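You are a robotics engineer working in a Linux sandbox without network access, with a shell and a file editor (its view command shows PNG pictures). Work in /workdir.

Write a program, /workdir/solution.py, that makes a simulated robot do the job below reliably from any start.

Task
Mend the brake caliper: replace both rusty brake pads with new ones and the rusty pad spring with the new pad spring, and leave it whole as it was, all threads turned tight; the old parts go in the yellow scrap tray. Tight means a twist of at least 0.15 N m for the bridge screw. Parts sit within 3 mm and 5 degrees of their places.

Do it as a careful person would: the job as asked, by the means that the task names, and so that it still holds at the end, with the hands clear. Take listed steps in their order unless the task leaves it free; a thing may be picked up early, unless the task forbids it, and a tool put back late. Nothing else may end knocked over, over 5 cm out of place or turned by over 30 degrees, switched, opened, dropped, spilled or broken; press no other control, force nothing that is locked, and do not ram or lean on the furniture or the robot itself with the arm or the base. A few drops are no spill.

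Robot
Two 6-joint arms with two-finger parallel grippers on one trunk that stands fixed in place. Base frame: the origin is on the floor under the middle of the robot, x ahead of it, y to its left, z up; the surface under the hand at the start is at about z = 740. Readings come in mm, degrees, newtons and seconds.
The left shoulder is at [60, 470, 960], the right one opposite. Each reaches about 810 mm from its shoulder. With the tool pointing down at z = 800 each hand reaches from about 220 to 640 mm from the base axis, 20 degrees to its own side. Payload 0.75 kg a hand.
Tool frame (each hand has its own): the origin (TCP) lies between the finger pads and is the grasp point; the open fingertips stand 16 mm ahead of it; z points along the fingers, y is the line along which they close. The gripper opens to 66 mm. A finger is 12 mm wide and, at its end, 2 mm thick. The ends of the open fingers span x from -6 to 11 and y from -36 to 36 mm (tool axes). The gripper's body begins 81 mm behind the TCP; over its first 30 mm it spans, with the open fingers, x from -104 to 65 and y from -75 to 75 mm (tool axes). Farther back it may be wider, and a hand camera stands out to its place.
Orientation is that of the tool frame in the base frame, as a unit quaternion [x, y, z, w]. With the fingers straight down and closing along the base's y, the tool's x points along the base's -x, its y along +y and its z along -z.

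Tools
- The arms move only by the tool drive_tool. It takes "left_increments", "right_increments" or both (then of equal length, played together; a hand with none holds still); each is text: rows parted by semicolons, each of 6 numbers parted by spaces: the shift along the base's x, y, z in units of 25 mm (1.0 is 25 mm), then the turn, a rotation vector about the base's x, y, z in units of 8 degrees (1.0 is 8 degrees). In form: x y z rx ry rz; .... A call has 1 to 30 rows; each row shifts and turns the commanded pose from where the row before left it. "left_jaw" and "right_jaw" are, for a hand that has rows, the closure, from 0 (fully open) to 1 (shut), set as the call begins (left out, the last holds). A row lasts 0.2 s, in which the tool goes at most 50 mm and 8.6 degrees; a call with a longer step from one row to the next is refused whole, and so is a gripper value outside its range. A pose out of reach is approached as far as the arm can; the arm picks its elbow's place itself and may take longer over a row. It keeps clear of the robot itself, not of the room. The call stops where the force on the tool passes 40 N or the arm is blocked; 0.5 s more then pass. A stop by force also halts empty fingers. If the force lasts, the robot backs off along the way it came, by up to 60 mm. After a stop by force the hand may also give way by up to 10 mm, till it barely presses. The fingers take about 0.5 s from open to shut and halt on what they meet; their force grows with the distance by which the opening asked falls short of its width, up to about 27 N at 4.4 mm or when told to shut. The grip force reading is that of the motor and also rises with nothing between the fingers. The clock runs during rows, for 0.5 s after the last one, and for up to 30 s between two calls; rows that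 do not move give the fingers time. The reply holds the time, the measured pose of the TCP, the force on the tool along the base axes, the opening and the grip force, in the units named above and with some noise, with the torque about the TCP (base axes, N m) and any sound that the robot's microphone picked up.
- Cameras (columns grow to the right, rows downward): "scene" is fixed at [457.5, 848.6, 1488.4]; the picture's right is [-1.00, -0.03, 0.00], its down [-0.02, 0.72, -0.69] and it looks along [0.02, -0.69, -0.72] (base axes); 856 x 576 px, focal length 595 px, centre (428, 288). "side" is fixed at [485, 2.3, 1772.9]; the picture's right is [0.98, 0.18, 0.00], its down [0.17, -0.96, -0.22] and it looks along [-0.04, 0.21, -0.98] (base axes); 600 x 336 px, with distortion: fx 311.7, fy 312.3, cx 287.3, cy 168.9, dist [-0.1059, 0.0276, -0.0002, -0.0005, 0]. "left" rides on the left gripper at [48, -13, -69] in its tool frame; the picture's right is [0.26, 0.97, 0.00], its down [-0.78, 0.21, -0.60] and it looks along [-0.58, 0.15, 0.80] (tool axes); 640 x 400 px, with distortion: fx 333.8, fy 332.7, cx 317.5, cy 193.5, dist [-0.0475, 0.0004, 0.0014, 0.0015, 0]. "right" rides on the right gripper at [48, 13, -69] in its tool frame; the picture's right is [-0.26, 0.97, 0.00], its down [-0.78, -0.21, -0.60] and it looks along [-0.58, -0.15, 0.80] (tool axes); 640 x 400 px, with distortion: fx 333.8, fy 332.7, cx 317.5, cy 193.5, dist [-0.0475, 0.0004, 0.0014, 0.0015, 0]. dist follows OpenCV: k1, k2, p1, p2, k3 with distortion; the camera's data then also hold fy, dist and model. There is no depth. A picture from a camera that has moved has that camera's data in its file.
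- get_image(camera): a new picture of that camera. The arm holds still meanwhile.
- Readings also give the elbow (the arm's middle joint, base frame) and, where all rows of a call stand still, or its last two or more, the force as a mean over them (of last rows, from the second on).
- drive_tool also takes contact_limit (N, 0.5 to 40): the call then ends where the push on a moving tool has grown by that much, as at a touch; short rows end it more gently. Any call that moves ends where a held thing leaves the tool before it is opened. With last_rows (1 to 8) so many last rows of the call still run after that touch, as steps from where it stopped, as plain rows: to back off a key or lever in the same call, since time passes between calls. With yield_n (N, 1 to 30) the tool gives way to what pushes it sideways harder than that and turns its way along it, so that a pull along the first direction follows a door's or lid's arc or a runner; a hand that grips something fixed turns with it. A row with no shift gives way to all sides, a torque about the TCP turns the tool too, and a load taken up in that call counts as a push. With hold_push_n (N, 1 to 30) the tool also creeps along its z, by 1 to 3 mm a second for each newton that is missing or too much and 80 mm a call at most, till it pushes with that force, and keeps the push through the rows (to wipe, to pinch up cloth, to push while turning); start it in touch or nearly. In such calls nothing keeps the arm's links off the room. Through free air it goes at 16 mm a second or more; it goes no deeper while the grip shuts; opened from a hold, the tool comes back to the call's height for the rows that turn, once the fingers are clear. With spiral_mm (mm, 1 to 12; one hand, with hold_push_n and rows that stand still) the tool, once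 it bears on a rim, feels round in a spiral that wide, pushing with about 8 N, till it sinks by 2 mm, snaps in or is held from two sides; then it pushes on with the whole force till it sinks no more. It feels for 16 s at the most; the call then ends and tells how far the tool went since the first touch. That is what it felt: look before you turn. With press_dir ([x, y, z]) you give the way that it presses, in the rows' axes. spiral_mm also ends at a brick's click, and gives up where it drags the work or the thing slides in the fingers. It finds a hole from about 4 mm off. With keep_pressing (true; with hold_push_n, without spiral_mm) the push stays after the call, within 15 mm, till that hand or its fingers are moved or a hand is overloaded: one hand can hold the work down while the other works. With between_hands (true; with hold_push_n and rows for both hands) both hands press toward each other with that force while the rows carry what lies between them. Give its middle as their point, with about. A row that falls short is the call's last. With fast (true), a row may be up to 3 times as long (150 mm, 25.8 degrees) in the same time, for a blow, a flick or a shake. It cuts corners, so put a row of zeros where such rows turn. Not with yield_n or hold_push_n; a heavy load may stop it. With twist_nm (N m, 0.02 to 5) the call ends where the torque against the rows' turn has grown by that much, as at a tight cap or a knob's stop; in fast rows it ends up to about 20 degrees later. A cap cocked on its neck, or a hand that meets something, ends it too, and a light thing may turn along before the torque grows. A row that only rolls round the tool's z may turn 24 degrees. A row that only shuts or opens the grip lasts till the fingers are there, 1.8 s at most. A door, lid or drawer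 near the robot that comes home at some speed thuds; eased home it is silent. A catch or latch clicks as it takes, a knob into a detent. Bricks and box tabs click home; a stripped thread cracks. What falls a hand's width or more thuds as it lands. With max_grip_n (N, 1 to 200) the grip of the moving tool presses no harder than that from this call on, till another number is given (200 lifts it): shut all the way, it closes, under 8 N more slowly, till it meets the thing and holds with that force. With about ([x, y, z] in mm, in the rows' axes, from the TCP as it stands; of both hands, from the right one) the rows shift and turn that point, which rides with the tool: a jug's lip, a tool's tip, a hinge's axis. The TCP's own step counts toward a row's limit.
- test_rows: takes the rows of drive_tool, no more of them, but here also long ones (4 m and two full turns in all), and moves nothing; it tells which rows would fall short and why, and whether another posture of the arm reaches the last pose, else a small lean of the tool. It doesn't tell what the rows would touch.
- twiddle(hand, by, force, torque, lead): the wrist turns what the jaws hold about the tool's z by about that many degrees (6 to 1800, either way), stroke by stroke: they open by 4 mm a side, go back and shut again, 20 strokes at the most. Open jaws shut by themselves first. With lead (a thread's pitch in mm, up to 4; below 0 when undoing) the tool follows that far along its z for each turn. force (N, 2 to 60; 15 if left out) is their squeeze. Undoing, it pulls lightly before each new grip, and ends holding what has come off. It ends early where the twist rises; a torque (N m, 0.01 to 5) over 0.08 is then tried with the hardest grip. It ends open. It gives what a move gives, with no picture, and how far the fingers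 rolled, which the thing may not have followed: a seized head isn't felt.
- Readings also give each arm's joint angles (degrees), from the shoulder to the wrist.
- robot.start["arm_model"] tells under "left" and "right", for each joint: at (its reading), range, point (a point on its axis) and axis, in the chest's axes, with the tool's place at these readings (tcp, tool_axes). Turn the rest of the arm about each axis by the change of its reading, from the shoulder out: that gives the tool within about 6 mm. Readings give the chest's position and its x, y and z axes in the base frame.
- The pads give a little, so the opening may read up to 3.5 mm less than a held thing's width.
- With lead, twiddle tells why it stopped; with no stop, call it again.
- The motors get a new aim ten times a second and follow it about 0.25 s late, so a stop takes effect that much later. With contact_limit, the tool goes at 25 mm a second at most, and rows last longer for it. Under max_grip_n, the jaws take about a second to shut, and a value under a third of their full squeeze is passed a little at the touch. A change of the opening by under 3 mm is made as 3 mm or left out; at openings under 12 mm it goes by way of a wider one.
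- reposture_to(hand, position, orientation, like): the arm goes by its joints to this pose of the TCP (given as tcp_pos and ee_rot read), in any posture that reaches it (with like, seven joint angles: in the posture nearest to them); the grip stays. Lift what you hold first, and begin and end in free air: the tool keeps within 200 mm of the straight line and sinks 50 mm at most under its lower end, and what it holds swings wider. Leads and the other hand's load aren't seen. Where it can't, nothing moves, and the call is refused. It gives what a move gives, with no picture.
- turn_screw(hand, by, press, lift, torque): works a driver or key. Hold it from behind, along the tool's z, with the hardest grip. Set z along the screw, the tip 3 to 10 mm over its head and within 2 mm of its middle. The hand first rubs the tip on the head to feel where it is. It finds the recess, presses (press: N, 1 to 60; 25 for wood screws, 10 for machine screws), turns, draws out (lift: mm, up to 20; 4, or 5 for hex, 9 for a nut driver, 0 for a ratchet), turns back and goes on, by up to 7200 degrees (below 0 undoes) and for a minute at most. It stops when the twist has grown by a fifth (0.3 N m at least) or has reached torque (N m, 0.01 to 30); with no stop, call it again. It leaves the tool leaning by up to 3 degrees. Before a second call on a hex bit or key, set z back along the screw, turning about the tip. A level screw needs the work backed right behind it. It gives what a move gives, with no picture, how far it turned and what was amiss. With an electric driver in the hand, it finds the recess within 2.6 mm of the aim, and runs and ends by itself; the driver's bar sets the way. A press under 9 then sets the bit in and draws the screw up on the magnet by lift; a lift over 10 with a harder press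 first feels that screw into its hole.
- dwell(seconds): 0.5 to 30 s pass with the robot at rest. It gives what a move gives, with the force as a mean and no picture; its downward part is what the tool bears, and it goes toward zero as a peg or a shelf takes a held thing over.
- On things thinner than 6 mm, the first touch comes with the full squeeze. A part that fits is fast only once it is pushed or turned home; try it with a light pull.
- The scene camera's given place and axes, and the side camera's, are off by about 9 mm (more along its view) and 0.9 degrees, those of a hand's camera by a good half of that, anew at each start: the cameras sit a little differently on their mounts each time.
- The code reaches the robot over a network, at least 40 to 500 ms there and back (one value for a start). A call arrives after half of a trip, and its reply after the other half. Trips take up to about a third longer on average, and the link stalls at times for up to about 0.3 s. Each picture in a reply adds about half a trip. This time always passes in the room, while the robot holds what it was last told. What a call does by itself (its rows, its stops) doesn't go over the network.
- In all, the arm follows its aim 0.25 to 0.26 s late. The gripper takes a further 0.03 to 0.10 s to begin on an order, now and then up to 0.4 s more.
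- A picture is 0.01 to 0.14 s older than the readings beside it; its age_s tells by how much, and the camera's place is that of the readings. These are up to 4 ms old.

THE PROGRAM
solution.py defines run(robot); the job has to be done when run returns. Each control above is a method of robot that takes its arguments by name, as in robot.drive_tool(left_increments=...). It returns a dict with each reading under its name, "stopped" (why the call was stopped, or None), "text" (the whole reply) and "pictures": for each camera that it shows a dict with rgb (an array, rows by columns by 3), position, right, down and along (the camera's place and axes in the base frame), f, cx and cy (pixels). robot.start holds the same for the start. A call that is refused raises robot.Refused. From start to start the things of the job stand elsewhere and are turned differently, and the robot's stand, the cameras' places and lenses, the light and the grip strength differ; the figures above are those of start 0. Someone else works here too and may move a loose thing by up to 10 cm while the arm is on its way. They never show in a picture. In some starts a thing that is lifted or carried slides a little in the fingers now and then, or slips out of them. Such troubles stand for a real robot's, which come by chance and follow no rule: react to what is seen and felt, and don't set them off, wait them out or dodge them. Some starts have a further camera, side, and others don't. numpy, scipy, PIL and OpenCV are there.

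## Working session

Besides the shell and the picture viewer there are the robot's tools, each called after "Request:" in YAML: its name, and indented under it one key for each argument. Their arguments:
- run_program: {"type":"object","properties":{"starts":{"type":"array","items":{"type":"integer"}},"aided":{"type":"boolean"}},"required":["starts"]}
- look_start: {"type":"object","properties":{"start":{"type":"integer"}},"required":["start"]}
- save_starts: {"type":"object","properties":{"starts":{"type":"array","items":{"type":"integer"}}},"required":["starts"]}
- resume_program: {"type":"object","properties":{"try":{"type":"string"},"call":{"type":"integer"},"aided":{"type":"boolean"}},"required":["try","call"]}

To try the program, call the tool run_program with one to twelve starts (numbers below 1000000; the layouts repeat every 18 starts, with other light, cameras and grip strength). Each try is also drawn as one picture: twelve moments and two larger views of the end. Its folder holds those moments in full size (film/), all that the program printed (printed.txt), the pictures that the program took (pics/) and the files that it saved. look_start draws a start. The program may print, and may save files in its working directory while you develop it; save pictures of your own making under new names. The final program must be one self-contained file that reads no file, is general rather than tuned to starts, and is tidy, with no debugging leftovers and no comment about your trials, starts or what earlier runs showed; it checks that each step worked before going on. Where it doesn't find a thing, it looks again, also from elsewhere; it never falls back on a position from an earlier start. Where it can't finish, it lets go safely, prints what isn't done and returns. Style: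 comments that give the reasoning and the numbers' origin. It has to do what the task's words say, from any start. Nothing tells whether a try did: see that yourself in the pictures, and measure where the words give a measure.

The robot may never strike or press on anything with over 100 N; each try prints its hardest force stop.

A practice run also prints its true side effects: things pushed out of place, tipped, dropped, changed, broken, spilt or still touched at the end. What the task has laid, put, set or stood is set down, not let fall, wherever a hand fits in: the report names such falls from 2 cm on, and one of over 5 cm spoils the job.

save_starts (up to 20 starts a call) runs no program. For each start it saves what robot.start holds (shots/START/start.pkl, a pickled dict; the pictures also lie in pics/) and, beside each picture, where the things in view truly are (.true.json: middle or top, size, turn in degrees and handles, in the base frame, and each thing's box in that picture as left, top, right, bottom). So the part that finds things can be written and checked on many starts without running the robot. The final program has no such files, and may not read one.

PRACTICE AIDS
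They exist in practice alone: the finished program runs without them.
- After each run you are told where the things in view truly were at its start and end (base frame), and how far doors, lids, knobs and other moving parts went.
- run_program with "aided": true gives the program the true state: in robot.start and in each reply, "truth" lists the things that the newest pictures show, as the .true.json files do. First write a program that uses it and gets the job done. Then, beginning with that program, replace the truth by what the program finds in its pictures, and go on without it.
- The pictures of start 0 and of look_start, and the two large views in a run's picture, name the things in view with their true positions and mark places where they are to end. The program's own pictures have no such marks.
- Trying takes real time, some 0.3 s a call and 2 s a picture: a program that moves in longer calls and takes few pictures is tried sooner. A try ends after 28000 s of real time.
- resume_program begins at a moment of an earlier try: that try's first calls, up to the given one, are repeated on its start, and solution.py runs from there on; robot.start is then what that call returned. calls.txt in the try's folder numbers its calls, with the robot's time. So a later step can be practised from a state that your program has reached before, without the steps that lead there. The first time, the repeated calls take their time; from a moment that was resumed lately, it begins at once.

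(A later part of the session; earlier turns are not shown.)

```bash
cd /workdir && cat src/d_see.py src/e_arm.py
```

```text
# ---------------------------------------------------------------------------------------------
# Pictures, and fitting shapes to them.
# ---------------------------------------------------------------------------------------------

def camera_pose(data):
    axes = np.array([data["right"], data["down"], data["along"]], float).T
    return pose(data["position"], Rotation.from_matrix(axes).as_matrix())


def on_plane(camera, rays, height):
    """Where sight lines meet a level plane."""
    rays = rays @ camera[:3, :3].T
    return camera[:3, 3] + rays * (height - camera[2, 3]) / np.minimum(rays[..., 2:], -1e-3)


def over_bench(points):
    return (points[..., 0] > 250) & (points[..., 0] < 850) & (abs(points[..., 1]) < 680)


class Lens:
    def __init__(self, data):
        self.size = np.array(np.shape(data["rgb"])[1::-1])
        self.focal = np.array([data["f"], data.get("fy", data["f"])], float)
        self.centre = np.array([data["cx"], data["cy"]], float)
        self.dist = np.array(data.get("dist", np.zeros(5)), float)

    def _bend(self, flat):
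        k1, k2, p1, p2, k3 = self.dist
        x, y = flat[..., 0], flat[..., 1]
        r2 = np.minimum(x * x + y * y, 2.2)
        gain = 1 + r2 * (k1 + r2 * (k2 + r2 * k3))
        return np.stack([x * gain + 2 * p1 * x * y + p2 * (r2 + 2 * x * x),
                         y * gain + 2 * p2 * x * y + p1 * (r2 + 2 * y * y)], -1)

    def pixels(self, points):
        """Where points given in the camera's own axes show."""
        flat = points[..., :2] / np.maximum(points[..., 2:], 5.)
        return self._bend(np.clip(flat, -4, 4)) * self.focal + self.centre

    def rays(self, pixels):
        """Sight lines through pixels, in the camera's own axes and of depth 1."""
        aim = (np.asarray(pixels, float) - self.centre) / self.focal
        flat = aim.copy()
        for _ in range(5):
            flat += aim - self._bend(flat)
        return np.concatenate([flat, np.ones_like(flat[..., :1])], -1)

    def shows(self, pixels, margin=3):
        return ((pixels >= margin) & (pixels <= self.size - 1 - margin)).all(-1)


class Picture(Lens):
    """A picture, and for each paint a map of how likely each pixel is to show it."""

    def __init__(self, data, cast=None):
        super().__init__(data)
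        self.rgb, self.given, self.lens = np.asarray(data["rgb"], np.float32), camera_pose(data), Lens(data)
        self.grid = np.stack(np.meshgrid(np.arange(2, self.size[0], 4), np.arange(2, self.size[1], 4)), -1)
        self.cast = cast
        features = self._colour_features()
        odds = np.zeros((STEEL + 1, *self.rgb.shape[:2]), np.float32)
        for paint, mean, deviation in PAINTS:
            miss = (((features - np.float32(mean)) / np.float32(deviation)) ** 2).sum(2)
            odds[paint] = (1 + miss / 6) ** -4.5 / np.prod(deviation)
        self.paint = odds / odds.sum(0)
        # Bright steel shines from dark grey to white, but always about 0.09 bluer than the bench.
        tint = cv2.GaussianBlur(features[..., 2], (0, 0), .9)
        self.paint[STEEL] = self.paint[GREY] * np.clip(np.minimum(tint - .03, .24 - tint) / .035, 0, 1)

    def _colour_features(self):
        """Log brightness, red-green and blue-yellow, all relative to the bench's grey."""
        logs = np.log(self.rgb[2::4, 2::4] + 10)
        light = logs.mean(2)
        grey = (np.ptp(logs, axis=2) < .33) & (light >= np.percentile(light, 95) - .45)
        if self.cast is None:
            bench = grey & over_bench(on_plane(self.given, self.rays(self.grid), BENCH))
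            self.cast = np.median((logs - light[..., None])[bench], axis=0) if bench.any() else np.zeros(3)
        white = self.cast + (np.median(light[grey]) if grey.sum() > 100 else np.log(180))
        logs = np.log(cv2.GaussianBlur(self.rgb, (0, 0), .7) + 10) - np.float32(white - .05)
        red, green, blue = np.moveaxis(logs, 2, 0)
        return np.dstack([(red + green + blue) / 3, red - green, blue - (red + green) / 2])

    def uncovered(self, camera, things):
        """For every fourth pixel, whether none of the things shows there."""
        depth = first_hit(camera, self.rays(self.grid.reshape(-1, 2)), things)[0]
        return np.isinf(depth).reshape(self.grid.shape[:2])


def sample(image, pixels):
    pixels = pixels.astype(np.float32)
    return cv2.remap(image, pixels[..., 0], pixels[..., 1], cv2.INTER_LINEAR,
                     borderMode=cv2.BORDER_REPLICATE)


def first_hit(camera, rays, things):
    """Depth and paint of the nearest thing along sight lines; the bench counts as grey."""
    depth, paint = np.full(len(rays), np.inf), np.full(len(rays), GREY)
    for shape, place in things:
        local = inv(place) @ camera
        turned_rays = rays @ local[:3, :3].T
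        off = norm(np.cross(unit(turned_rays), shape.middle - local[:3, 3]), axis=1)
        near = np.flatnonzero(off < shape.radius)
        if len(near):
            reach, colour = shape.hit(local[:3, 3], turned_rays[near])
            paint[near] = np.where(reach < depth[near], colour, paint[near])
            depth[near] = np.minimum(depth[near], reach)
    return depth, paint


class Outline:
    """The points where some things' silhouettes should part two paints in a picture."""

    def __init__(self, picture, camera, things, others=(), margin=3, most=420, side=2.5):
        parts = []
        for shape, place in things:
            facing = shape.planes @ np.r_[carry(inv(place), camera[:3, 3]), 1] > 0
            rim = facing[shape.faces[:, 0]] != facing[shape.faces[:, 1]]
            outward = shape.planes[shape.faces[rim], :3].sum(1)
            parts.append((carry(place, shape.spots[rim]), shape.steps[rim] @ place[:3, :3].T,
                          outward @ place[:3, :3].T, shape.spot_paint[rim], shape.trust[rim]))
        points, steps, outward, paint, trust = (np.concatenate(x) for x in zip(*parts))
        view = inv(camera)
        local = carry(view, points)
        pixels = picture.pixels(local)
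        along = picture.pixels(carry(view, points + .1 * steps)) - pixels
        length = 10 * norm(along, axis=1) * picture.shows(pixels, margin) * (local[:, 2] > 15)
        # One point for about every 3 px of outline, so that near and far edges count alike.
        marks = np.cumsum(length) // max(3., length.sum() / (2 * most))
        keep = np.flatnonzero(np.diff(marks, prepend=0) > 0)
        points, outward, paint, trust, local, pixels, along = (
            x[keep] for x in (points, outward, paint, trust, local, pixels, along))
        normals = unit(along[:, ::-1] * (1, -1))
        out = picture.pixels(carry(view, points + .01 * outward)) - pixels
        normals *= np.where((out * normals).sum(1) < 0, -1, 1)[:, None]
        probes = np.vstack([pixels + k * normals for k in (-.5, -side, .7, side)])
        depth, seen = first_hit(camera, picture.rays(probes), [*things, *others])
        depth, seen = depth.reshape(4, -1), seen.reshape(4, -1)
        keep = ((depth[0] > local[:, 2] - 2.5) & (seen[0] == paint) & (seen[1] == paint)
                & (seen[2] == seen[3]) & (seen[3] != paint))
        self.points, self.pixels, self.normals = points[keep], pixels[keep], normals[keep]
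        self.inner, self.outer, self.trust = paint[keep], seen[3][keep], trust[keep]
        self.picture, self.view = picture, view

    def slopes(self, about):
        """Pixels of travel of each point for each of the six numbers of a change."""
        moved = [carry(self.view @ motion(.01 * change, about), self.points) for change in np.eye(6)]
        return np.moveaxis(self.picture.pixels(np.array(moved)) - self.pixels, 0, 2) * 100

    def edges(self, reach):
        """Along each normal: offsets of colour steps, and how well each suits the two paints."""
        offsets = np.arange(-reach - 3, reach + 3.1, .5)
        line = self.pixels[:, None] + offsets[:, None] * self.normals[:, None]
        along = self.normals[:, None, ::-1] * (1, -1)
        colours = sum(sample(self.picture.rgb, line + k * along) for k in (-1, 0, 1)) / 3
        lead = np.zeros(line.shape[:2])
        for paint in set(self.inner) | set(self.outer):
            sign = 1. * (self.inner == paint) - .5 * (self.outer == paint)
            lead += sign[:, None] * sample(self.picture.paint[paint], line)
        count = len(offsets) - 12
        suits = sum(lead[:, k:k + count] - lead[:, 12 - k:12 - k + count] for k in (0, 1, 2, 3)) / 4
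        slope = sum(colours[:, 6 + k:6 + k + count] - colours[:, 6 - k:6 - k + count] for k in (1, 2))
        slope = norm(slope, axis=2)
        before, here, after = slope[:, :-2], slope[:, 1:-1], slope[:, 2:]
        peak = (here > before) & (here >= after) & self.picture.shows(line[:, 7:-7], 2)
        fine = .25 * (before - after) / np.minimum(before - 2 * here + after, -1e-6)
        worth = np.clip(suits[:, 1:-1], 0, 1) * (here / slope.max(1, keepdims=True).clip(12)) ** .5
        return offsets[7:-7] + np.clip(fine, -.25, .25), peak * worth


class Fit:
    """A fitted motion of the things (base frame), its covariance and how much outline agreed."""

    def __init__(self, step, covariance=None, count=0, share=0.):
        self.step, self.covariance, self.count, self.share = step, covariance, count, share

    def good(self, count=40, share=.6):
        return self.count >= count and self.share >= share


def contrast(line, paints, free, pixels, side):
    """For trial places of an outline's points: how well they part their paints, summed."""
    score, valid = 0, True
    for sign in (-1, 1):
        x, y = np.moveaxis(np.rint(pixels + sign * side * line.normals).astype(int), -1, 0)
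        valid &= free[(y // 4 + 1).clip(0, free.shape[0] - 1), (x // 4 + 1).clip(0, free.shape[1] - 1)]
        x, y = x.clip(0, paints.shape[2] - 1), y.clip(0, paints.shape[1] - 1)
        score = score - sign * (paints[line.inner, y, x] - .5 * paints[line.outer, y, x])
    return (score * valid).sum(-1)


def blurred(paints, blur):
    return np.array([cv2.GaussianBlur(paint, (0, 0), blur) for paint in paints])


def rough_search(picture, camera, things, others, covariance, about):
    """A change within the covariance under which the outline parts the right paints best."""
    line = Outline(picture, camera, things, margin=-70, most=200, side=4)
    if len(line.points) < 10:
        return np.zeros(6)
    free, chance = np.pad(picture.uncovered(camera, others), 1), np.random.default_rng(0)
    slopes, root = line.slopes(about), np.linalg.cholesky(covariance)
    mean, scatter = np.zeros(6), 1.3 * np.eye(6)
    for blur, counts in ((4, (3000, 1000)), (2.5, (600, 600)), (1.5, (400, 400))):
        paints = blurred(picture.paint, blur)
        for count in counts:
            draws = mean + chance.standard_normal((count, 6)) @ scatter.T
            pixels = line.pixels + np.tensordot(draws @ root.T, slopes, (1, 2))
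            score = contrast(line, paints, free, pixels, blur + 1) - .4 * (draws ** 2).sum(1)
            best = draws[np.argsort(-score)[:25]]
            mean = best[:10].mean(0)
            scatter = np.linalg.cholesky(np.cov(best.T) + .1 * scatter @ scatter.T)
    return root @ best[0]


def fit(picture, camera, things, others, covariance, about, search=False):
    """Moves `things` as one, within the covariance (about a point), onto their outline."""
    stiffness, change = np.linalg.inv(covariance), np.zeros(6)
    if search:
        change = rough_search(picture, camera, things, others, covariance, about)
    for reach, widths in ((12, (6, 5, 4, 3, 2.5)), (6, (3, 2.2, 1.6, 1.2)), (4, (1.2, .9, .7, .7))):
        step = motion(change, about)
        line = Outline(picture, camera, [(shape, step @ place) for shape, place in things], others)
        if len(line.points) < 8:
            return Fit(np.eye(4))
        offsets, worth = line.edges(reach)
        slopes = (line.normals[:, :, None] * line.slopes(about + change[:3])).sum(1)
        more = np.zeros(6)
        for width in widths:
            miss = offsets - (slopes @ more)[:, None]
            odds = worth * np.exp(-.5 * (miss / width) ** 2)
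            total = odds.sum(1)
            aim = (odds * offsets).sum(1) / (total + 1e-9)
            # Neighbouring points share their errors: about eight of them count as one.
            weight = line.trust * total / (total + .12) / (8 * (.7 * width) ** 2)
            known = stiffness + slopes.T @ (weight[:, None] * slopes)
            more = np.linalg.solve(known, slopes.T @ (weight * aim) - stiffness @ change)
        change = change + more
    agreed = ((abs(offsets - (slopes @ more)[:, None]) < 1.2) & (worth > .2)).any(1)
    return Fit(motion(change, about), np.linalg.inv(known), int(agreed.sum()),
               float(np.average(agreed, weights=line.trust)))



def patches(picture, camera, paint, height, size, free):
    """Points on a level plane where a paint gathers over about `size` mm, the strongest first."""
    points = np.stack(np.meshgrid(np.arange(250, 850, 4.), np.arange(-680, 680, 4.), [height]), -1)[:, :, 0]
    local = carry(inv(camera), points)
    pixels = picture.pixels(local)
    shown = picture.paint[paint] * cv2.resize(np.float32(free), tuple(picture.size))
    seen = sample(cv2.GaussianBlur(shown, (0, 0), 1), pixels) * picture.shows(pixels) * (local[..., 2] > 30)
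    gathered = cv2.GaussianBlur(np.float32(seen), (0, 0), size / 12)
    peaks = (gathered == cv2.dilate(gathered, np.ones((9, 9)))) & (gathered > max(.04, .2 * gathered.max()))
    return points[peaks][np.argsort(-gathered[peaks])]


def hunt(picture, camera, shape, paint, rests, others):
    """Places on the bench where the shape, in one of its resting poses, fits; the best first."""
    free = picture.uncovered(camera, others)
    marked = np.vstack([solid.points for solid in shape.solids if solid.paint == paint])
    size = np.ptp(marked, axis=0).prod() ** (1 / 3)
    steps = np.linspace(-1, 1, 15) * (8 + .3 * size)
    shifts = np.array([[x, y] for x in steps for y in steps])
    height = carry(rests[0], marked.mean(0))[2]
    paints, trials = blurred(picture.paint, 1.5), []
    for point in patches(picture, camera, paint, height, size, free)[:6]:
        for rest in rests:
            place = shifted(rest, (point - carry(rest, marked.mean(0))) * (1, 1, 0))
            line = Outline(picture, camera, [(shape, place)], margin=-40, most=100, side=2)
            if len(line.points) >= 12:
                pixels = line.pixels + np.tensordot(shifts, line.slopes(point)[..., :2], (1, 2))
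                score = contrast(line, paints, np.pad(free, 1), pixels, 2.5) / (len(line.points) + 10)
                trials.append((score.max(), shifted(place, np.r_[shifts[score.argmax()], 0])))
    found = []
    for _, place in sorted(trials, key=lambda trial: -trial[0])[:4]:
        about = carry(place, shape.middle)
        result = fit(picture, camera, [(shape, place)], others, spread((6, 6, 4), (1, 1, 8)), about)
        if result.good(14, .6):
            found.append((result.share - 3 / result.count, result.step @ place))
    return sorted(found, key=lambda entry: -entry[0])

# ---------------------------------------------------------------------------------------------
# The arms. Joint angles here: azimuth, upper arm from upright, elbow bend, forearm roll, wrist
# bend, tool roll. All zero is the arm stretched straight up.
# ---------------------------------------------------------------------------------------------

DOWN = np.diag([-1., 1, -1])        # fingers straight down, closing along the base's y
TIP = np.array([3., 0, 16])         # between the fingertips, in the tool's axes
FULL_GAP = 66.
# The ranges of robot.start["arm_model"] in these angles, less a margin for sag. The elbow keeps
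# 17 degrees of bend, since a stretched arm cannot correct its reach.
LOWEST = np.array([-170, -85, 17, -165, 12, -168.])
HIGHEST = np.array([170, 78.5, 160, 165, 121, 168.])
# Half of the band in which each joint's friction holds it still, from reversing small steps.
FRICTION = np.array([.15, .8, .42, .15, .2, .15])
# Where the middle of that band lies, since the arm sags, and by how much this may differ.
SAG, SAG_RANGE = np.array([[0, -.8, -.55, 0, 0, 0], [.3, .9, .8, .4, .5, .4]])
PARKED = np.array([0, -20, 115, 0, 85, 0.])
STILL = "0 0 0 0 0 0"


class Trouble(Exception):
    """A step did not work."""


class Lost(Trouble):
    """A thing is not where it was believed to be."""

    def __init__(self, thing, how):
        super().__init__("the %s %s" % (thing.name, how))
        self.thing = thing


class Arm:
    """One arm: its kinematics, its calibration and moves that land where they are meant to."""

    def __init__(self, robot, side):
        self.robot, self.side = robot, side
        model = robot.start["arm_model"][side]
        points = np.array(model["point"])
        self.shoulder = points[1] + np.round(robot.start["chest position"])
        self.links = [norm(b - a) for a, b in
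                      ((points[1], points[3]), (points[3], points[5]), (points[5], model["tcp"]))]
        self.sag, self.held, self.adrift, self.touching = SAG, None, True, False
        self.base = None
        self.joints = self.aim = self.inverse(self.reading(robot.start))
        self.note(robot.start)
        self.mount = inv(self.reading(robot.start)) @ camera_pose(robot.start["pictures"][side])
        # Joint offsets (6), shoulder shift (3), sag of shoulder and elbow (2), camera mount (6),
        # and what is left over near the posture of the last picture (6).
        self.errors, self.seen_at = np.zeros(23), self.joints

    def reading(self, reply):
        return pose(reply[self.side + "_tcp_pos"],
                    Rotation.from_quat(reply[self.side + "_ee_rot"]).as_matrix())

    def chain(self, q):
        """Elbow, wrist and the tool's pose, as the motors would report them."""
        base = rot_z(q[0])
        upper, fore = base @ rot_y(q[1]), base @ rot_y(q[1] + q[2])
        tool = fore @ rot_z(q[3]) @ rot_y(q[4]) @ rot_z(q[5])
        elbow = self.shoulder + self.links[0] * upper[:, 2]
        wrist = elbow + self.links[1] * fore[:, 2]
        return elbow, wrist, pose(wrist + self.links[2] * tool[:, 2], tool)

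    def forward(self, q):
        return self.chain(q)[2]

    def inverse(self, tools):
        """Joints for one or many reported poses, elbow up; beyond reach it comes out straight."""
        upper, fore, hand = self.links
        wrist = tools[..., :3, 3] - hand * tools[..., :3, 2] - self.shoulder
        far = norm(wrist, axis=-1)
        rise, inner, bend = np.arccos(np.clip(
            [wrist[..., 2] / far, (far ** 2 + upper ** 2 - fore ** 2) / (2 * upper * far),
             (far ** 2 - upper ** 2 - fore ** 2) / (2 * upper * fore)], -1, 1))
        azimuth, pitch = np.arctan2(wrist[..., 1], wrist[..., 0]), rise - inner + bend
        ca, sa, cp, sp = np.cos(azimuth), np.sin(azimuth), np.cos(pitch), np.sin(pitch)
        forearm = np.array([[ca * cp, sa * cp, -sp], [-sa, ca, 0 * ca], [ca * sp, sa * sp, cp]])
        m = np.einsum("ij...,...jk->ik...", forearm, tools[..., :3, :3])
        return np.degrees(np.stack([azimuth, rise - inner, bend, np.arctan2(m[1, 2], m[0, 2]),
                                    np.arccos(np.clip(m[2, 2], -1, 1)), np.arctan2(m[2, 1], -m[2, 0])], -1))

    def rough_joints(self, tools):
        return self.inverse(shifted(tools, -self.errors[6:9])) - self.errors[:6]

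    def strain(self, tools):
        """How ill poses suit the arm: its aim scatters as it stretches and as the hand leans."""
        q = self.rough_joints(tools)
        lean = np.degrees(np.arccos(np.clip(-tools[..., 2, 2], -1, 1)))
        cost = (np.clip(50 - q[..., 2], 0, None) / 11) ** 2 + (lean / 22) ** 2 + (q[..., 5] / 200) ** 2
        return np.where(((q > LOWEST + 5) & (q < HIGHEST - 5)).all(-1), cost, np.inf)

    def nearness(self, q):
        return np.exp(-.5 * np.sum(((q - self.seen_at) / (15, 15, 25, 25, 25, 80)) ** 2))

    def place(self, q=None):
        """The true pose of the tool at these joint readings."""
        q, errors = self.joints if q is None else q, self.errors
        bent = q + errors[:6]
        bent[1:3] += errors[9:11] * (np.sin(np.radians([q[1], q[1] + q[2]])) - (.75, 1))
        tool = shifted(self.forward(bent), errors[6:9])
        return motion(errors[17:] * self.nearness(q), tool[:3, 3]) @ tool

    def camera(self, tool=None):
        return (self.place() if tool is None else tool) @ motion(self.errors[11:17], TIP) @ self.mount

    def joints_for(self, tool):
        """The readings at which the tool truly has this pose; None if the arm cannot take it."""
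        q = self.rough_joints(tool)
        for _ in range(2):
            q = self.inverse(tool @ inv(self.place(q)) @ self.forward(q))
        return q if np.all((q >= LOWEST) & (q <= HIGHEST)) else None

    def note(self, reply):
        self.reply = reply
        self.gap = reply[self.side + "_finger_gap"]
        self.joints = self.inverse(self.reading(reply))

    def anchor(self):
        """Rows are steps from the robot's own command; this sets that command to a known pose."""
        aim = self.forward(self.aim)
        try:
            self.note(self.robot.reposture_to(
                hand=self.side, position=aim[:3, 3].tolist(), like=self.reply[self.side + "_joint angles"],
                orientation=Rotation.from_matrix(aim[:3, :3]).as_quat().tolist()))
            self.adrift = bool(self.reply["stopped"])
        except self.robot.Refused:
            self.adrift = True

    def drive(self, aims, jaw=None, wait=0, rest=0, **options):
        """Plays joint aims, one a row. Returns the reason if the robot stopped the call."""
        if self.adrift:
            self.anchor()
        poses, rows = [self.forward(q) for q in (self.aim, *aims)], []
        for a, b in zip(poses, poses[1:]):
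            row = change_between(a, b) / (25, 25, 25, 8, 8, 8)
            parts = int(max(norm(row[:3]) / 1.95, norm(row[3:]) / 1.07)) + 1
            rows += [" ".join("%.6f" % x for x in row / parts)] * parts
        rows = [STILL] * wait + rows + [STILL] * rest
        if jaw is not None:
            options[self.side + "_jaw"] = float(np.clip(jaw, 0, 1))
        for first in range(0, len(rows), 30):
            options[self.side + "_increments"] = ";".join(rows[first:first + 30])
            reply = self.robot.drive_tool(**options)
            self.note(reply)
            stopped = reply["stopped"] or ("out of reach" in reply["text"] and "out of reach")
            if stopped:
                self.aim = self.joints + self.sag
                self.anchor()
                if self.held and "left the tool" in stopped:
                    raise Lost(self.held, "slipped out of the fingers")
                return stopped
        if len(aims):
            self.aim = aims[-1]

    def follow(self, path, touching=False, **options):
        """Moves the joints along a path, the aims leading each joint by its sag and friction."""
        lead, band = self.aim - self.joints, 1.3 * FRICTION
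        if not (self.touching or self.adrift):
            self.sag = np.clip(self.sag, lead - band, lead + band).clip(SAG - SAG_RANGE, SAG + SAG_RANGE)
        aims, slack, last = [], np.clip(lead - self.sag, -band, band), self.joints
        for q in path:
            step = q - last
            wanted = np.sign(step) * np.maximum(FRICTION, np.sign(step) * slack)
            slack = slack + (wanted - slack) * np.clip(abs(step) / .08, 0, 1)
            aims.append(q + self.sag + slack)
            last = q
        self.touching = touching
        return self.drive(aims, **options)

    def path_through(self, poses):
        path = [self.joints_for(tool) for tool in poses]
        if any(q is None for q in path):
            raise Trouble("the %s arm cannot reach %s" % (self.side, poses[-1][:3, 3].round()))
        return path

    def glide(self, target, pace=8., **options):
        """Goes straight to a pose, in rows of `pace` mm and at most half as many degrees."""
        start = self.place()
        change = change_between(start, target)
        count = int(max(norm(change[:3]), 2 * norm(change[3:])) / pace) + 1
        poses = [motion(change * (k + 1) / count, start[:3, 3]) @ start for k in range(count)]
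        return self.follow(self.path_through(poses), **options)

    def miss(self, target, point=TIP):
        """How far a point of the tool is from where the target pose puts it, and the turn left."""
        tool = self.place()
        return change_between(tool, target, carry(tool, point))

    def settle(self, target, sideways=1., upright=1.5, point=TIP, tries=6):
        """Nudges the tool in free air until it is at the pose; friction leaves it short at first."""
        for _ in range(tries):
            miss, tool = self.miss(target, point), self.place()
            if norm(miss[:2]) < sideways and abs(miss[2]) < upright and norm(miss[3:]) < 1.2:
                return True
            miss[3:] *= norm(miss[3:]) > 1
            self.glide(motion(miss, carry(tool, point)) @ tool, 10)
        return False

    def lower(self, target, enough=1.5, point=TIP, presses=(1, 4, 7)):
        """Sinks to a pose against light contact, and tells how far above it the tool stays.

        The arm gives about 2 mm for each newton, so aiming 7 mm too deep is still a light push."""
        for press in presses:
            self.glide(raised(target, -press), 3, touching=True)
            high = -self.miss(target, point)[2]
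            if high < enough:
                break
        return high

    def open_to(self, gap):
        self.drive([], jaw=1 - gap / FULL_GAP, rest=2)

    def shut(self):
        self.drive([], jaw=1, rest=4)
```

```bash
cd /workdir && cat src/f_cell.py src/g_move.py
```

```text
# ---------------------------------------------------------------------------------------------
# What the program believes about the work cell, and how pictures correct it.
# ---------------------------------------------------------------------------------------------

# Deviations of Arm.errors before any picture: the task's figures for the joints and the camera's
# mount, and what such a model leaves unexplained (0.4 mm, 0.15 degrees).
ARM_DOUBT = np.r_[1.2, 1.2, 1.5, 3, 3, 3, 4, 4, 3, .7, .7, 6, 4, 6, .4, .4, .4, .4, .4, .4, .15, .15, .15]
SURE = spread(.05, .05)


def standing(mm, degrees):
    """The doubt about a thing that rests on a level surface."""
    return spread((mm, mm, .3), (.2, .2, degrees))


class Thing:
    """A shape on a base: a fixture, another part, a hand, or (None) the bench.

    `local` is its pose in the base's axes, None while unknown; `errors` corrects that pose."""

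    def __init__(self, name, shape, paint=None, rests=()):
        self.name, self.shape, self.paint, self.rests = name, shape, paint, rests
        self.base = self.local = None
        self.errors = np.zeros(6)

    def place(self):
        local = self.local @ motion(self.errors)
        return self.base.place() @ local if self.base else local

    def on(self, base):
        return inv(base.place()) @ self.place()

    def known(self):
        return self.local is not None and (not isinstance(self.base, Thing) or self.base.known())

    def lineage(self):
        """Itself and all that carries it."""
        chain = [self]
        while chain[-1].base:
            chain.append(chain[-1].base)
        return chain


class Cell:
    """A Kalman filter over both arms' errors and the poses of all things."""

    def __init__(self, robot, things):
        self.robot, self.things = robot, things
        self.arms = [Arm(robot, side) for side in ("left", "right")]
        for arm in self.arms:
            arm.fingers = Thing("fingers", None)
            arm.fingers.base, arm.fingers.local = arm, np.eye(4)
        members = [*self.arms, *things, *(arm.fingers for arm in self.arms)]
        ends = np.cumsum([len(member.errors) for member in members])
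        self.state, self.doubt = np.zeros(ends[-1]), np.zeros((ends[-1], ends[-1]))
        for member, end in zip(members, ends):
            member.span = np.arange(end - len(member.errors), end)
            member.errors = self.state[member.span[0]:end]
        for arm in self.arms:
            self.doubt[arm.span, arm.span] = ARM_DOUBT ** 2
        self.casts = {name: Picture(data).cast for name, data in robot.start["pictures"].items()}

    def put(self, thing, base, local, doubt):
        """Starts the belief about a thing afresh; the doubt is about its own axes."""
        thing.base, thing.local, thing.errors[:] = base, local, 0
        self.doubt[thing.span] = self.doubt[:, thing.span] = 0
        self.doubt[np.ix_(thing.span, thing.span)] = doubt

    def widen(self, thing, doubt):
        self.doubt[np.ix_(thing.span, thing.span)] += doubt

    def forget(self, thing):
        self.put(thing, None, None, SURE)

    def riders(self, thing):
        return [other for other in self.things if other.known() and thing in other.lineage()]

    def scenery(self, arm=None, without=()):
        """All that is known to be there, with the arm's own fingers."""
        if arm:
            arm.fingers.shape = finger_shape(round(arm.gap, 1))
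        return [(thing.shape, thing.place()) for thing in self.things + ([arm.fingers] if arm else [])
                if thing.known() and thing not in without]

    def picture(self, camera):
        return Picture(self.robot.get_image(camera=camera)["pictures"][camera], self.casts[camera])

    def snap(self, arm):
        """A picture from the hand; the arm's left-over error is carried on to this posture."""
        picture = self.picture(arm.side)
        arm.joints = arm.inverse(picture.given @ inv(arm.mount))
        kept, local = arm.nearness(arm.joints) * .95, arm.span[-6:]
        self.state[local] *= kept
        self.doubt[local] *= kept
        self.doubt[:, local] *= kept
        self.doubt[local, local] += (1 - kept ** 2) * ARM_DOUBT[-6:] ** 2
        arm.seen_at = arm.joints
        return picture

    def learn(self, picture, arm, thing, along=(), count=30, share=.6):
        """Fits a thing's outline, with that of the things `along`, and corrects the state by it.

        Returns False, and changes nothing, if the picture does not show it about there."""
        others = [] if thing is arm.fingers else self.scenery(arm, (thing, *along))
        camera, place = arm.camera(), thing.place()
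        about = carry(place, thing.shape.middle)
        slopes = np.zeros((6, len(self.state)))
        for k in np.unique(np.concatenate([member.span for member in (arm, *thing.lineage())])):
            self.state[k] += .01
            slopes[:, k] = 100 * change_between(place, camera @ inv(arm.camera()) @ thing.place(), about)
            self.state[k] -= .01
        expected = slopes @ self.doubt @ slopes.T + spread(.1, .05)
        unsure = np.sqrt(np.trace(expected[:3, :3])) * picture.focal[0] / norm(about - camera[:3, 3])
        result = fit(picture, camera, [(each.shape, each.place()) for each in (thing, *along)], others,
                     expected, about, search=unsure > 6)
        change = change_between(np.eye(4), result.step, about)
        if not result.good(count, share) or change @ np.linalg.solve(expected, change) > 60:
            return False
        gain = self.doubt @ slopes.T @ np.linalg.inv(expected)
        self.state += gain @ change
        self.doubt -= gain @ (expected - result.covariance) @ gain.T
        return True

    def learn_fingers(self, picture, arm):
        """The fingers' outline tells how the camera sits on its mount."""
        arm.fingers.shape = finger_shape(round(arm.gap, 1))
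        return self.learn(picture, arm, arm.fingers)


# ---------------------------------------------------------------------------------------------
# Getting about without touching anything, and looking at things.
# ---------------------------------------------------------------------------------------------

STAND = (stand_shape(), pose((0, 0, BENCH)))
# Bench points to look at in turn when a thing has to be searched for all over.
LOOKOUTS = [(x, y) for x in (400, 600) for y in (-130, 130, -390, 390)]


def cheapest(costs, allowed, most=300):
    """The lowest finite cost in an array whose index passes a test, and that index."""
    for flat in np.argsort(costs, axis=None)[:most]:
        index = np.unravel_index(flat, costs.shape)
        if np.isfinite(costs[index]) and allowed(*index):
            return costs[index], index
    return np.inf, None


def leaning(arm, point, lean, yaw):
    """The fingertips at a point, the hand leaning back toward its shoulder, then turned about it."""
    out = unit((point - arm.shoulder) * (1, 1, 0))
    axes = turn(np.cross(out, EZ) * lean) @ rot_z(np.degrees(np.arctan2(out[1], out[0]))) @ DOWN
    return turned(pose(point - axes @ TIP, axes), EZ * yaw, point)


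def sweep(start, goal, pace):
    """Joints along the even way from start to goal; a pace of 6 is about 50 mm a row."""
    count = int(abs(goal - start) @ (1.2, 1.2, 1, 1, 1, .8) / pace) + 1
    return [start + (goal - start) * (k + 1) / count for k in range(count)]


class Mover(Cell):
    def __init__(self, robot, things):
        super().__init__(robot, things)
        self.busy, self.album = None, []
        self.floor = BENCH + 120    # until all is found the hands stay above everything on the bench

    def gaps(self, points, obstacles):
        """How far each point is from the bench, the stand and the obstacles (60 if farther)."""
        gaps = np.minimum(points[:, 2] - self.floor, 60.)
        for shape, place in (STAND, *obstacles):
            local = carry(inv(place), points)
            near = norm(local - shape.middle, axis=1) < shape.radius + 60
            if near.any():
                gaps[near] = np.minimum(gaps[near], shape.clearance(local[near]))
        return gaps

    def room(self, tool, gap, obstacles, close_work=False):
        """The least distance between the hand and anything else.

        For close work it is counted beyond a margin that grows from 0 at the tips to 7 mm."""
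        hand = hand_shape(round(gap))
        points = np.vstack([hand.corners, hand.spots[::5]])
        margin = np.clip((TIP[2] - points[:, 2] - 8) / 5, 0, 7) * close_work
        least = (self.gaps(carry(tool, points), obstacles) - margin).min()
        for shape, place in obstacles:
            corners = carry(inv(tool) @ place, shape.corners[::3])
            corners = corners[corners[:, 2] < -50]
            least = min(least, hand.clearance(corners).min(initial=60) - 7 * close_work)
        return least

    def use(self, arm):
        """Only one arm is over the bench at a time."""
        if self.busy not in (None, arm):
            self.go(self.busy, PARKED)
        self.busy = arm

    def go(self, arm, goal):
        """Goes to joint angles, over as high an arch as the things in between call for."""
        load = self.riders(arm.held) if arm.held else []
        obstacles = self.scenery(without=load)
        cargo = np.vstack([[TIP], *(carry(thing.on(arm), thing.shape.corners) for thing in load)])

        def room(q):
            tool = arm.place(q)
            return min(self.room(tool, arm.gap, obstacles), self.gaps(carry(tool, cargo), obstacles).min())

        start, pace = arm.joints, 4 if load else 6
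        needed = min(20, room(start) - 3, room(goal) - 3)
        for lift in (0, 4, 8, 13, 20, 30):
            # Raising the upper arm lifts the hand, and the wrist makes up for its tilt.
            high = [np.clip(q + (0, -lift, 0, 0, lift, 0), LOWEST, HIGHEST) for q in (start, goal)]
            path = sweep(start, high[0], 3) + sweep(*high, pace) + sweep(high[1], goal, 3)
            if all(room(q) >= needed for q in path):
                stopped = arm.follow(path if lift else path[1:-1])
                if stopped:
                    raise Trouble("the %s arm was stopped on its way: %s" % (arm.side, stopped))
                return
        raise Trouble("the %s arm has no free way" % arm.side)

    def travel(self, arm, tool):
        self.use(arm)
        self.go(arm, arm.path_through([tool])[0])

    def view(self, point, distance, bearing=0, arms=None):
        """Takes a hand to where its camera sees a point from about this bearing, unhidden.

        Returns that arm, or None if there is no such place."""
        arms = arms or [arm for arm in self.arms if arm.held] or self.arms
        obstacles = self.scenery(without=[arm.held for arm in self.arms])
        rolls, leans = np.arange(-140, 141, 20), (0, 12, 24, 36)
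        # The fingers fill the picture's lower half, so the point is put 12 degrees above its middle.
        sight = distance * unit(np.array([.05, -.22, 1]))

        def viewpoint(arm, lean, roll):
            axes = pose(rotation=leaning(arm, point, lean, 0)[:3, :3] @ rot_z(-roll))
            return shifted(axes, point - carry(arm.camera(axes), sight))

        def allowed(a, *index):
            tool = tools[(a, *index)]
            hidden = first_hit(arms[a].camera(tool), sight[None], obstacles)[0][0] < 1 - 45 / distance
            return not hidden and self.room(tool, arms[a].gap, obstacles) > (60 if arms[a].held else 25) - 1

        tools = np.array([[[viewpoint(arm, lean, roll) for roll in rolls] for lean in leans] for arm in arms])
        costs = np.array([arm.strain(each) / 3 + 2 * (arm is not self.busy) for arm, each in zip(arms, tools)])
        _, index = cheapest(costs + ((rolls - bearing) / 35) ** 2, allowed)
        if index is None:
            return None
        arm = arms[index[0]]
        self.travel(arm, tools[index])
        return arm

    def inspect(self, thing, distance, bearing=0, arms=None, along=()):
        """Looks at a thing with a hand's camera. Returns whether it is there."""
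        top = carry(thing.place(), np.vstack([thing.shape.corners, thing.shape.middle]))
        arm = self.view(np.r_[top[-1, :2], top[:, 2].max()], distance, bearing, arms)
        if arm is None:
            return False
        picture = self.snap(arm)
        seen = self.learn(picture, arm, thing, along)
        if distance >= 200 and not arm.held:
            self.album.append((picture.paint[GREY] - picture.paint[STEEL] > .6, picture.lens, arm.camera()))
        return seen

    def lookouts(self, last):
        """Pictures to search in, with the camera's pose, what may hide things, and the error (mm)."""
        if last is not None:
            for bearing in (-60, 60):
                yield from self.lookout(last, 300, bearing)
        for name in sorted(set(self.casts) - {"left", "right"}):
            if self.busy and not self.busy.held:
                self.go(self.busy, PARKED)
            picture = self.picture(name)
            yield picture, picture.given, [STAND, *self.scenery()], 20
        for bearing in (0, 80, -80):
            for spot in LOOKOUTS:
                yield from self.lookout(spot, 380, bearing)

    def lookout(self, spot, distance, bearing):
        arm = self.view(np.r_[spot[:2], BENCH], distance, bearing)
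        if arm:
            picture = self.snap(arm)
            yield picture, arm.camera(), [STAND, *self.scenery(arm)], 15

    def find(self, thing, fitted=(), tries=30):
        """Searches the bench for a thing, and confirms it from nearer by.

        `fitted` lists the parts that sit in it, each with its place there."""
        last = thing.place()[:3, 3] if thing.known() else None
        self.forget(thing)
        for part, local in fitted:
            self.put(part, thing, local, SURE)
        whole = joined((thing.shape, np.eye(4)), *((part.shape, local) for part, local in fitted))
        for _, (picture, camera, others, error) in zip(range(tries), self.lookouts(last)):
            for _, place in hunt(picture, camera, whole, thing.paint, thing.rests, others)[:1]:
                self.put(thing, None, level(place, thing.rests), upright_doubt(place, error, 3))
                if self.inspect(thing, 200 + 1.2 * whole.radius, along=[part for part, _ in fitted]):
                    return True
                self.forget(thing)
        return False

    def bare(self, points):
        """For each point, whether some earlier picture showed plain bench there."""
        seen = np.zeros(len(points), bool)
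        for grey, lens, camera in self.album:
            local = carry(inv(camera), points)
            pixels = lens.pixels(local)
            shown = lens.shows(pixels) & (local[:, 2] > 50)
            seen[shown] |= grey[tuple(np.int32(pixels[shown].T[::-1]))]
        return seen


def level(place, rests):
    """The resting pose nearest to a fitted one, at its spot and heading."""
    rest = max(rests, key=lambda each: each[2, :3] @ place[2, :3])
    return pose(np.r_[place[:2, 3], rest[2, 3]], rot_z(yaw_of(place @ inv(rest))) @ rest[:3, :3])


def upright_doubt(place, mm, degrees):
    """The doubt about a thing on the bench, in its own axes, whichever of its sides is up."""
    axes = np.kron(np.eye(2), place[:3, :3])
    return axes.T @ standing(mm, degrees) @ axes
```

```bash
cd /workdir && cat src/h_hand.py src/i_screw.py
```

```text
# ---------------------------------------------------------------------------------------------
# Picking parts up and setting them down.
# ---------------------------------------------------------------------------------------------

def pinches(point, axis, width, play, extra=0.):
    """Grips that close along an axis at a point of a part, at every lean about that axis.

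    Each is the tool's pose in the part's axes, the opening it reads, the opening to come with,
    and an added cost. A leaning fingertip reaches lower with one corner, so it grips higher."""
    grips = []
    for closing in (axis, -axis):
        for lean in range(-45, 46, 5):
            along = turn(closing * lean) @ -EZ
            axes = np.array([np.cross(closing, along), closing, along]).T
            tips = np.add(point, EZ * 4 * abs(np.sin(np.radians(lean))))
            grips.append((pose(tips - axes @ TIP, axes), width, width + play, extra))
    return grips


class Part(Thing):
    """A thing to be carried. `draw` is how far it has to rise to be out of the caliper."""

    def __init__(self, name, shape, paint, rests, grips, draw):
        super().__init__(name, shape, paint, rests)
        self.grips, self.widths, self.openings, self.extras = (np.array(x) for x in zip(*grips))
        self.draw = draw


def held_doubt(local, mm, degrees):
    """The doubt about a held part: between flat fingers it can only slide and swing."""
    to_part = np.kron(np.eye(2), local[:3, :3].T) @ lever(local[:3, 3] - TIP)
    return to_part @ spread((mm, .25, mm), (.4, degrees, .4)) @ to_part.T


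class Handler(Mover):
    RELAY = 5.      # what setting a part down on the way and gripping it anew counts, in strain

    def strains(self, part, places, lift):
        """For each arm, place and grip: the worst strain of coming, gripping and lifting."""
        tools = places[:, None] @ part.grips
        return part.extras + np.array([np.max([arm.strain(tools), arm.strain(raised(tools, lift)),
                                               arm.strain(backed(tools, 40))], axis=0) for arm in self.arms])

    def clear(self, part, place, grip):
        others, tool = self.scenery(without=self.riders(part)), place @ part.grips[grip]
        return all(self.room(backed(tool, back), part.openings[grip], others, True) > 0 for back in (0, 30))

    def bench_places(self, part):
        """Poses on bare bench that leave 20 mm free all round the part."""
        xs, ys = np.arange(240, 700, 5.), np.arange(-540, 540, 5.)
        ground = np.stack(np.meshgrid(xs, ys, [BENCH], indexing="ij"), -1).reshape(-1, 3)
        others = self.scenery(without=self.riders(part))
        free = np.min([self.gaps(ground + EZ * height, others) - height for height in (2, 14)], axis=0) > -.1
        places = np.array([pose((x, y, part.rests[0][2, 3]), rot_z(yaw)) for x in range(320, 621, 25)
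                           for y in range(-450, 451, 25) for yaw in range(0, 360, 20)])
        points = places[:, :2, :3] @ part.shape.spots[::10].T + places[:, :2, 3:]
        cells = np.int32((points[:, 0] - xs[0]) / 5), np.int32((points[:, 1] - ys[0]) / 5)
        for usable in (free & self.bare(ground), free):
            margin = 5 * cv2.distanceTransform(np.uint8(usable).reshape(len(xs), -1), cv2.DIST_L2, 3)
            fitting = margin[cells].min(1) > 20
            if fitting.sum() > 100:
                break
        return places[fitting]

    def plan(self, part, places, lift, care=1., extra=0.):
        """The cost of bringing a part to one of these places, and the arm and grip to begin with.

        The last item is None, or a pose on the bench where the part has to be gripped anew."""
        here, grips = part.place(), range(len(part.grips))
        take = self.strains(part, here[None], self.lift_of(part))
        take[..., [not (np.isfinite(take[..., g]).any() and self.clear(part, here, g)) for g in grips]] = np.inf
        leave = care * self.strains(part, places, lift) + np.reshape(extra, (-1, 1))
        direct, index = cheapest(take + leave, lambda a, p, g: self.clear(part, places[p], g))
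        best = (direct, self.arms[index[0]], index[2], None) if index else (np.inf,)
        if direct > self.RELAY + 1:
            finish = np.array([[cheapest(row[:, g], lambda p: self.clear(part, places[p], g), 4)[0]
                                for g in grips] for row in leave])
            spots = self.bench_places(part)
            between = self.strains(part, spots, 25) / 2
            legs = take + between, between + finish[:, None]
            way = norm(spots[:, :3, 3] - here[:3, 3], axis=1) + norm(spots[:, :3, 3] - places[0, :3, 3], axis=1)
            totals = sum(leg.min((0, 2)) for leg in legs) + way / 600 + self.RELAY

            def chosen(s):
                return [cheapest(leg[:, s], lambda a, g: self.clear(part, spots[s], g), 2)[1] for leg in legs]

            total, spot = cheapest(np.where(totals < direct, totals, np.inf), lambda s: all(chosen(s)))
            if spot:
                a, grip = chosen(*spot)[0]
                best = total, self.arms[a], grip, spots[spot]
        if np.isinf(best[0]):
            raise Trouble("no hand can bring the %s to its place" % part.name)
        return best

    def lift_of(self, part):
        """How far a part has to rise to be free; the rack's slots are 16 mm deep."""
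        return part.draw if part.base is self.caliper else 30

    def check_place(self, arm, part):
        """Corrects the belief from where the hand is now; someone may have moved the part."""
        picture = self.snap(arm)
        if part.base:
            self.learn(picture, arm, part.base)
        if not self.learn(picture, arm, part, count=20) and part.base is not self.caliper:
            raise Lost(part, "is not where it was")

    def pick(self, arm, part, grip):
        def tool(back=0):
            return backed(part.place() @ part.grips[grip], back)

        self.use(arm)
        arm.open_to(part.openings[grip])
        for back in (90, 40):
            if arm.joints_for(tool(back)) is not None:
                self.travel(arm, tool(back))
                self.check_place(arm, part)
        arm.glide(tool(16), 6)
        arm.settle(tool(16), 1.2, 2)
        self.check_place(arm, part)
        arm.glide(tool(), 3)
        arm.settle(tool(), 1.5, 1, tries=3)
        arm.shut()
        if abs(arm.gap - part.widths[grip]) > 2.2:
            arm.open_to(part.openings[grip])
            arm.glide(backed(arm.place(), 40))
            raise Lost(part, "was not between the fingers")
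        # Shutting centres the part and squares it to the fingers; in their plane it stays put.
        nominal, lift = inv(part.grips[grip]), self.lift_of(part)
        local = motion(change_between(nominal, part.on(arm), TIP) * (1, 0, 1, 0, 1, 0), TIP) @ nominal
        self.put(part, arm, local, held_doubt(local, 1, 1.2))
        arm.held, arm.grip = part, grip
        above = raised(arm.place(), lift)
        arm.glide(above, 4)
        arm.settle(above, 4, 4, tries=3)
        self.check_hold(arm)
        if arm.miss(above)[2] > 10:
            raise Trouble("the %s does not come out" % part.name)

    def check_hold(self, arm, over=None):
        """Makes sure the part is still held, and sees whether it has slid in the fingers."""
        part = arm.held
        if arm.gap < part.widths[arm.grip] - 3:
            raise Lost(part, "slipped out of the fingers")
        picture = self.snap(arm)
        if over:
            self.learn(picture, arm, over)
        if not self.learn(picture, arm, part, count=15, share=.65):
            self.widen(part, held_doubt(part.on(arm), 3, 6))
            self.learn(picture, arm, part, count=15, share=.55)

    def carrying(self, arm, place):
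        """The tool's pose that brings the held part to a place."""
        return place @ inv(arm.held.on(arm))

    def release(self, arm, base, local, doubt):
        part, arm.held = arm.held, None
        self.put(part, base, local, doubt)
        arm.follow([arm.joints])    # takes the push off, lest the hand jump as it opens
        arm.open_to(part.openings[arm.grip])
        arm.glide(backed(arm.place(), 20), 4)
        arm.glide(backed(arm.place(), 20), 6)

    def set_down(self, arm, base, local):
        """Stands the held part on the bench or on a base, feeling for the surface."""
        def tool(height):
            return self.carrying(arm, raised(base.place() @ local if base else local, height))

        self.travel(arm, tool(25))
        self.check_hold(arm, base)
        arm.glide(tool(10), 4)
        arm.settle(tool(10), 3, 2.5, tries=3)
        for depth in (4, 8, 12, 16):
            arm.glide(tool(-depth), 2.5, touching=True)
            if -arm.miss(tool(-depth))[2] > 3.5:
                break
        reached = arm.held.on(base) if base else arm.held.place()
        self.release(arm, base, level(reached, [local]), standing(2, 2))


# ---------------------------------------------------------------------------------------------
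# Turning the screws. At the caliper the arms cannot stand the long hex key upright, but the top
# of each head is six-sided, and fingertips on its flats give about 0.27 N m before they slip.
# ---------------------------------------------------------------------------------------------

class Spinner:
    """One hand at one screw, turning about the screw's axis stroke by stroke."""

    OPEN = 24.      # leaves 5 mm on each side of the head
    TWIST = .2      # N m: a third over what the task asks for

    def __init__(self, job, screw):
        self.job, self.screw, self.higher = job, screw, 0.
        yaws, point = np.arange(-160, 161, 5), screw.place()[:3, 3] + EZ * 10
        choices = []
        for arm in job.arms:
            for lean in (0, 10, 15, 20, 25, 30, 35):
                tools = np.array([leaning(arm, point, lean, yaw) for yaw in yaws])
                bad = yaws[np.isinf(arm.strain(tools)) | (arm.rough_joints(tools)[:, 2] < 26)]
                low, high = max([-165, *bad[bad <= 0]]) + 5, min([165, *bad[bad >= 0]]) - 5
                if high - low >= 60:
                    choices.append((high - low - 3 * lean, arm, lean, low, high))
        if not choices:
            raise Trouble("no hand can turn the " + screw.name)
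        _, self.arm, self.lean, self.low, self.high = max(choices, key=lambda choice: choice[0])
        job.use(self.arm)
        self.arm.open_to(self.OPEN)
        for yaw, back in ((self.low / 4, 70), (self.high / 4, 35)):
            self.yaw = yaw
            if self.arm.joints_for(backed(self.tool(yaw), back)) is not None:
                job.travel(self.arm, backed(self.tool(yaw), back))
                job.learn(job.snap(self.arm), self.arm, job.caliper, [job.bridge])

    def tool(self, yaw, press=0):
        """The head is round for its lowest 3 mm; the fingertips stay just above that."""
        height = 4.2 + .03 * self.lean + self.higher - press
        return leaning(self.arm, self.screw.place()[:3, 3] + EZ * height, self.lean, yaw)

    def rise(self):
        """How far the head stands above its seat."""
        return self.screw.on(self.job.caliper)[2, 3] - HEAD_SEAT

    def swing(self, yaw, pace=7.5, press=0, **options):
        yaws = np.linspace(self.yaw, yaw, int(abs(yaw - self.yaw) / pace) + 2)[1:]
        self.yaw = yaw
        return self.arm.follow(self.arm.path_through([self.tool(each, press) for each in yaws]), **options)

    def come_down(self):
        self.arm.glide(backed(self.tool(self.yaw), 12), 6)
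        self.arm.settle(backed(self.tool(self.yaw), 12), 1.5, 3, tries=3)
        self.arm.glide(self.tool(self.yaw), 3)

    def grip(self):
        """Shuts on the head, which reads 10.5 across its flats and 12 across its corners."""
        self.arm.settle(self.tool(self.yaw), 1.5, 1, tries=6)
        self.arm.shut()
        return 9.5 < self.arm.gap < 13.5

    def look(self):
        """Measures the head's height. Returns whether it stands upright about where believed."""
        picture = self.job.snap(self.arm)
        self.job.learn(picture, self.arm, self.job.caliper, [self.job.bridge])
        self.job.widen(self.screw, spread((.1, .1, .7), .1))
        return self.job.learn(picture, self.arm, self.screw, count=12, share=.6)

    def stroke(self, sense, pace=7.5, span=360, **options):
        """One stroke, and back with open fingers; sense 1 undoes. Returns the turn and any stop."""
        first, last = (self.low, self.high)[::sense]
        last = first + sense * min(span, self.high - self.low)
        if self.yaw != first:
            self.swing(first)
        held = self.grip()
        stopped = held and self.swing(last, pace, touching=True, rest=2, **options)
        held = held and self.arm.gap > 9.5
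        self.arm.open_to(self.OPEN)
        if stopped:
            self.yaw = first + sense * abs(wrapped(sense * yaw_of(self.arm.place() @ inv(self.tool(first))) - 170) + 170)
        turn_made = abs(self.yaw - first) * held
        if not held:
            self.arm.glide(backed(self.tool(self.yaw), 25), 4)
            self.look()
            self.come_down()
        self.swing(first)
        rise = np.clip(self.rise() + sense * PITCH * turn_made / 360, 0, SCREW_FREE)
        self.screw.local = raised(self.screw.local, rise - self.rise())
        return turn_made, stopped

    def turns(self, sense, angle, **options):
        """Strokes for about an angle, then a look at the head. Returns any stop."""
        for _ in range(int(np.ceil(angle / (self.high - self.low)))):
            _, stopped = self.stroke(sense, **options)
            if stopped:
                break
        self.look()
        return stopped

    def leave(self):
        self.arm.glide(backed(self.tool(self.yaw), 25), 5)

    def undo(self):
        self.come_down()
        self.look()
        spare = 0
        for _ in range(20):
            if self.rise() < .3:
                self.stroke(1, 2.5, 70)     # slowly, or the tight head squeezes out of the fingers
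            self.turns(1, 300)
            spare += self.rise() > SCREW_FREE - .8
            if spare > 2:
                return self.leave()
        raise Trouble("the %s does not come out of its thread" % self.screw.name)

    def centre(self):
        """A screw that came down on its bush's rim leans; a pinch from two sides rights it."""
        middle = (self.low + self.high) / 2
        self.arm.open_to(32)
        self.come_down()
        for attempt in range(4):
            seen = 0
            for yaw in (middle - 45, middle + 45):
                self.swing(np.clip(yaw, self.low, self.high))
                self.grip()
                self.arm.open_to(32)
                seen += self.look()
            if seen == 2 and self.rise() < SCREW_FREE + 1.3:
                return self.leave()
        raise Trouble("the %s does not drop into its hole" % self.screw.name)

    def tighten(self):
        self.come_down()
        for _ in range(24):
            if self.rise() > 1.2:
                self.turns(-1, 300, press=4 * (self.rise() > SCREW_FREE - 1.2), twist_nm=self.TWIST)
                continue
            stopped = self.turns(-1, 1, pace=5, twist_nm=self.TWIST)
            if "torque" in str(stopped) and self.rise() < .9:
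                _, stopped = self.stroke(-1, 2.5, 70, twist_nm=self.TWIST)
                if "torque" in str(stopped):
                    return self.leave()
        raise Trouble("the %s does not get tight" % self.screw.name)
```

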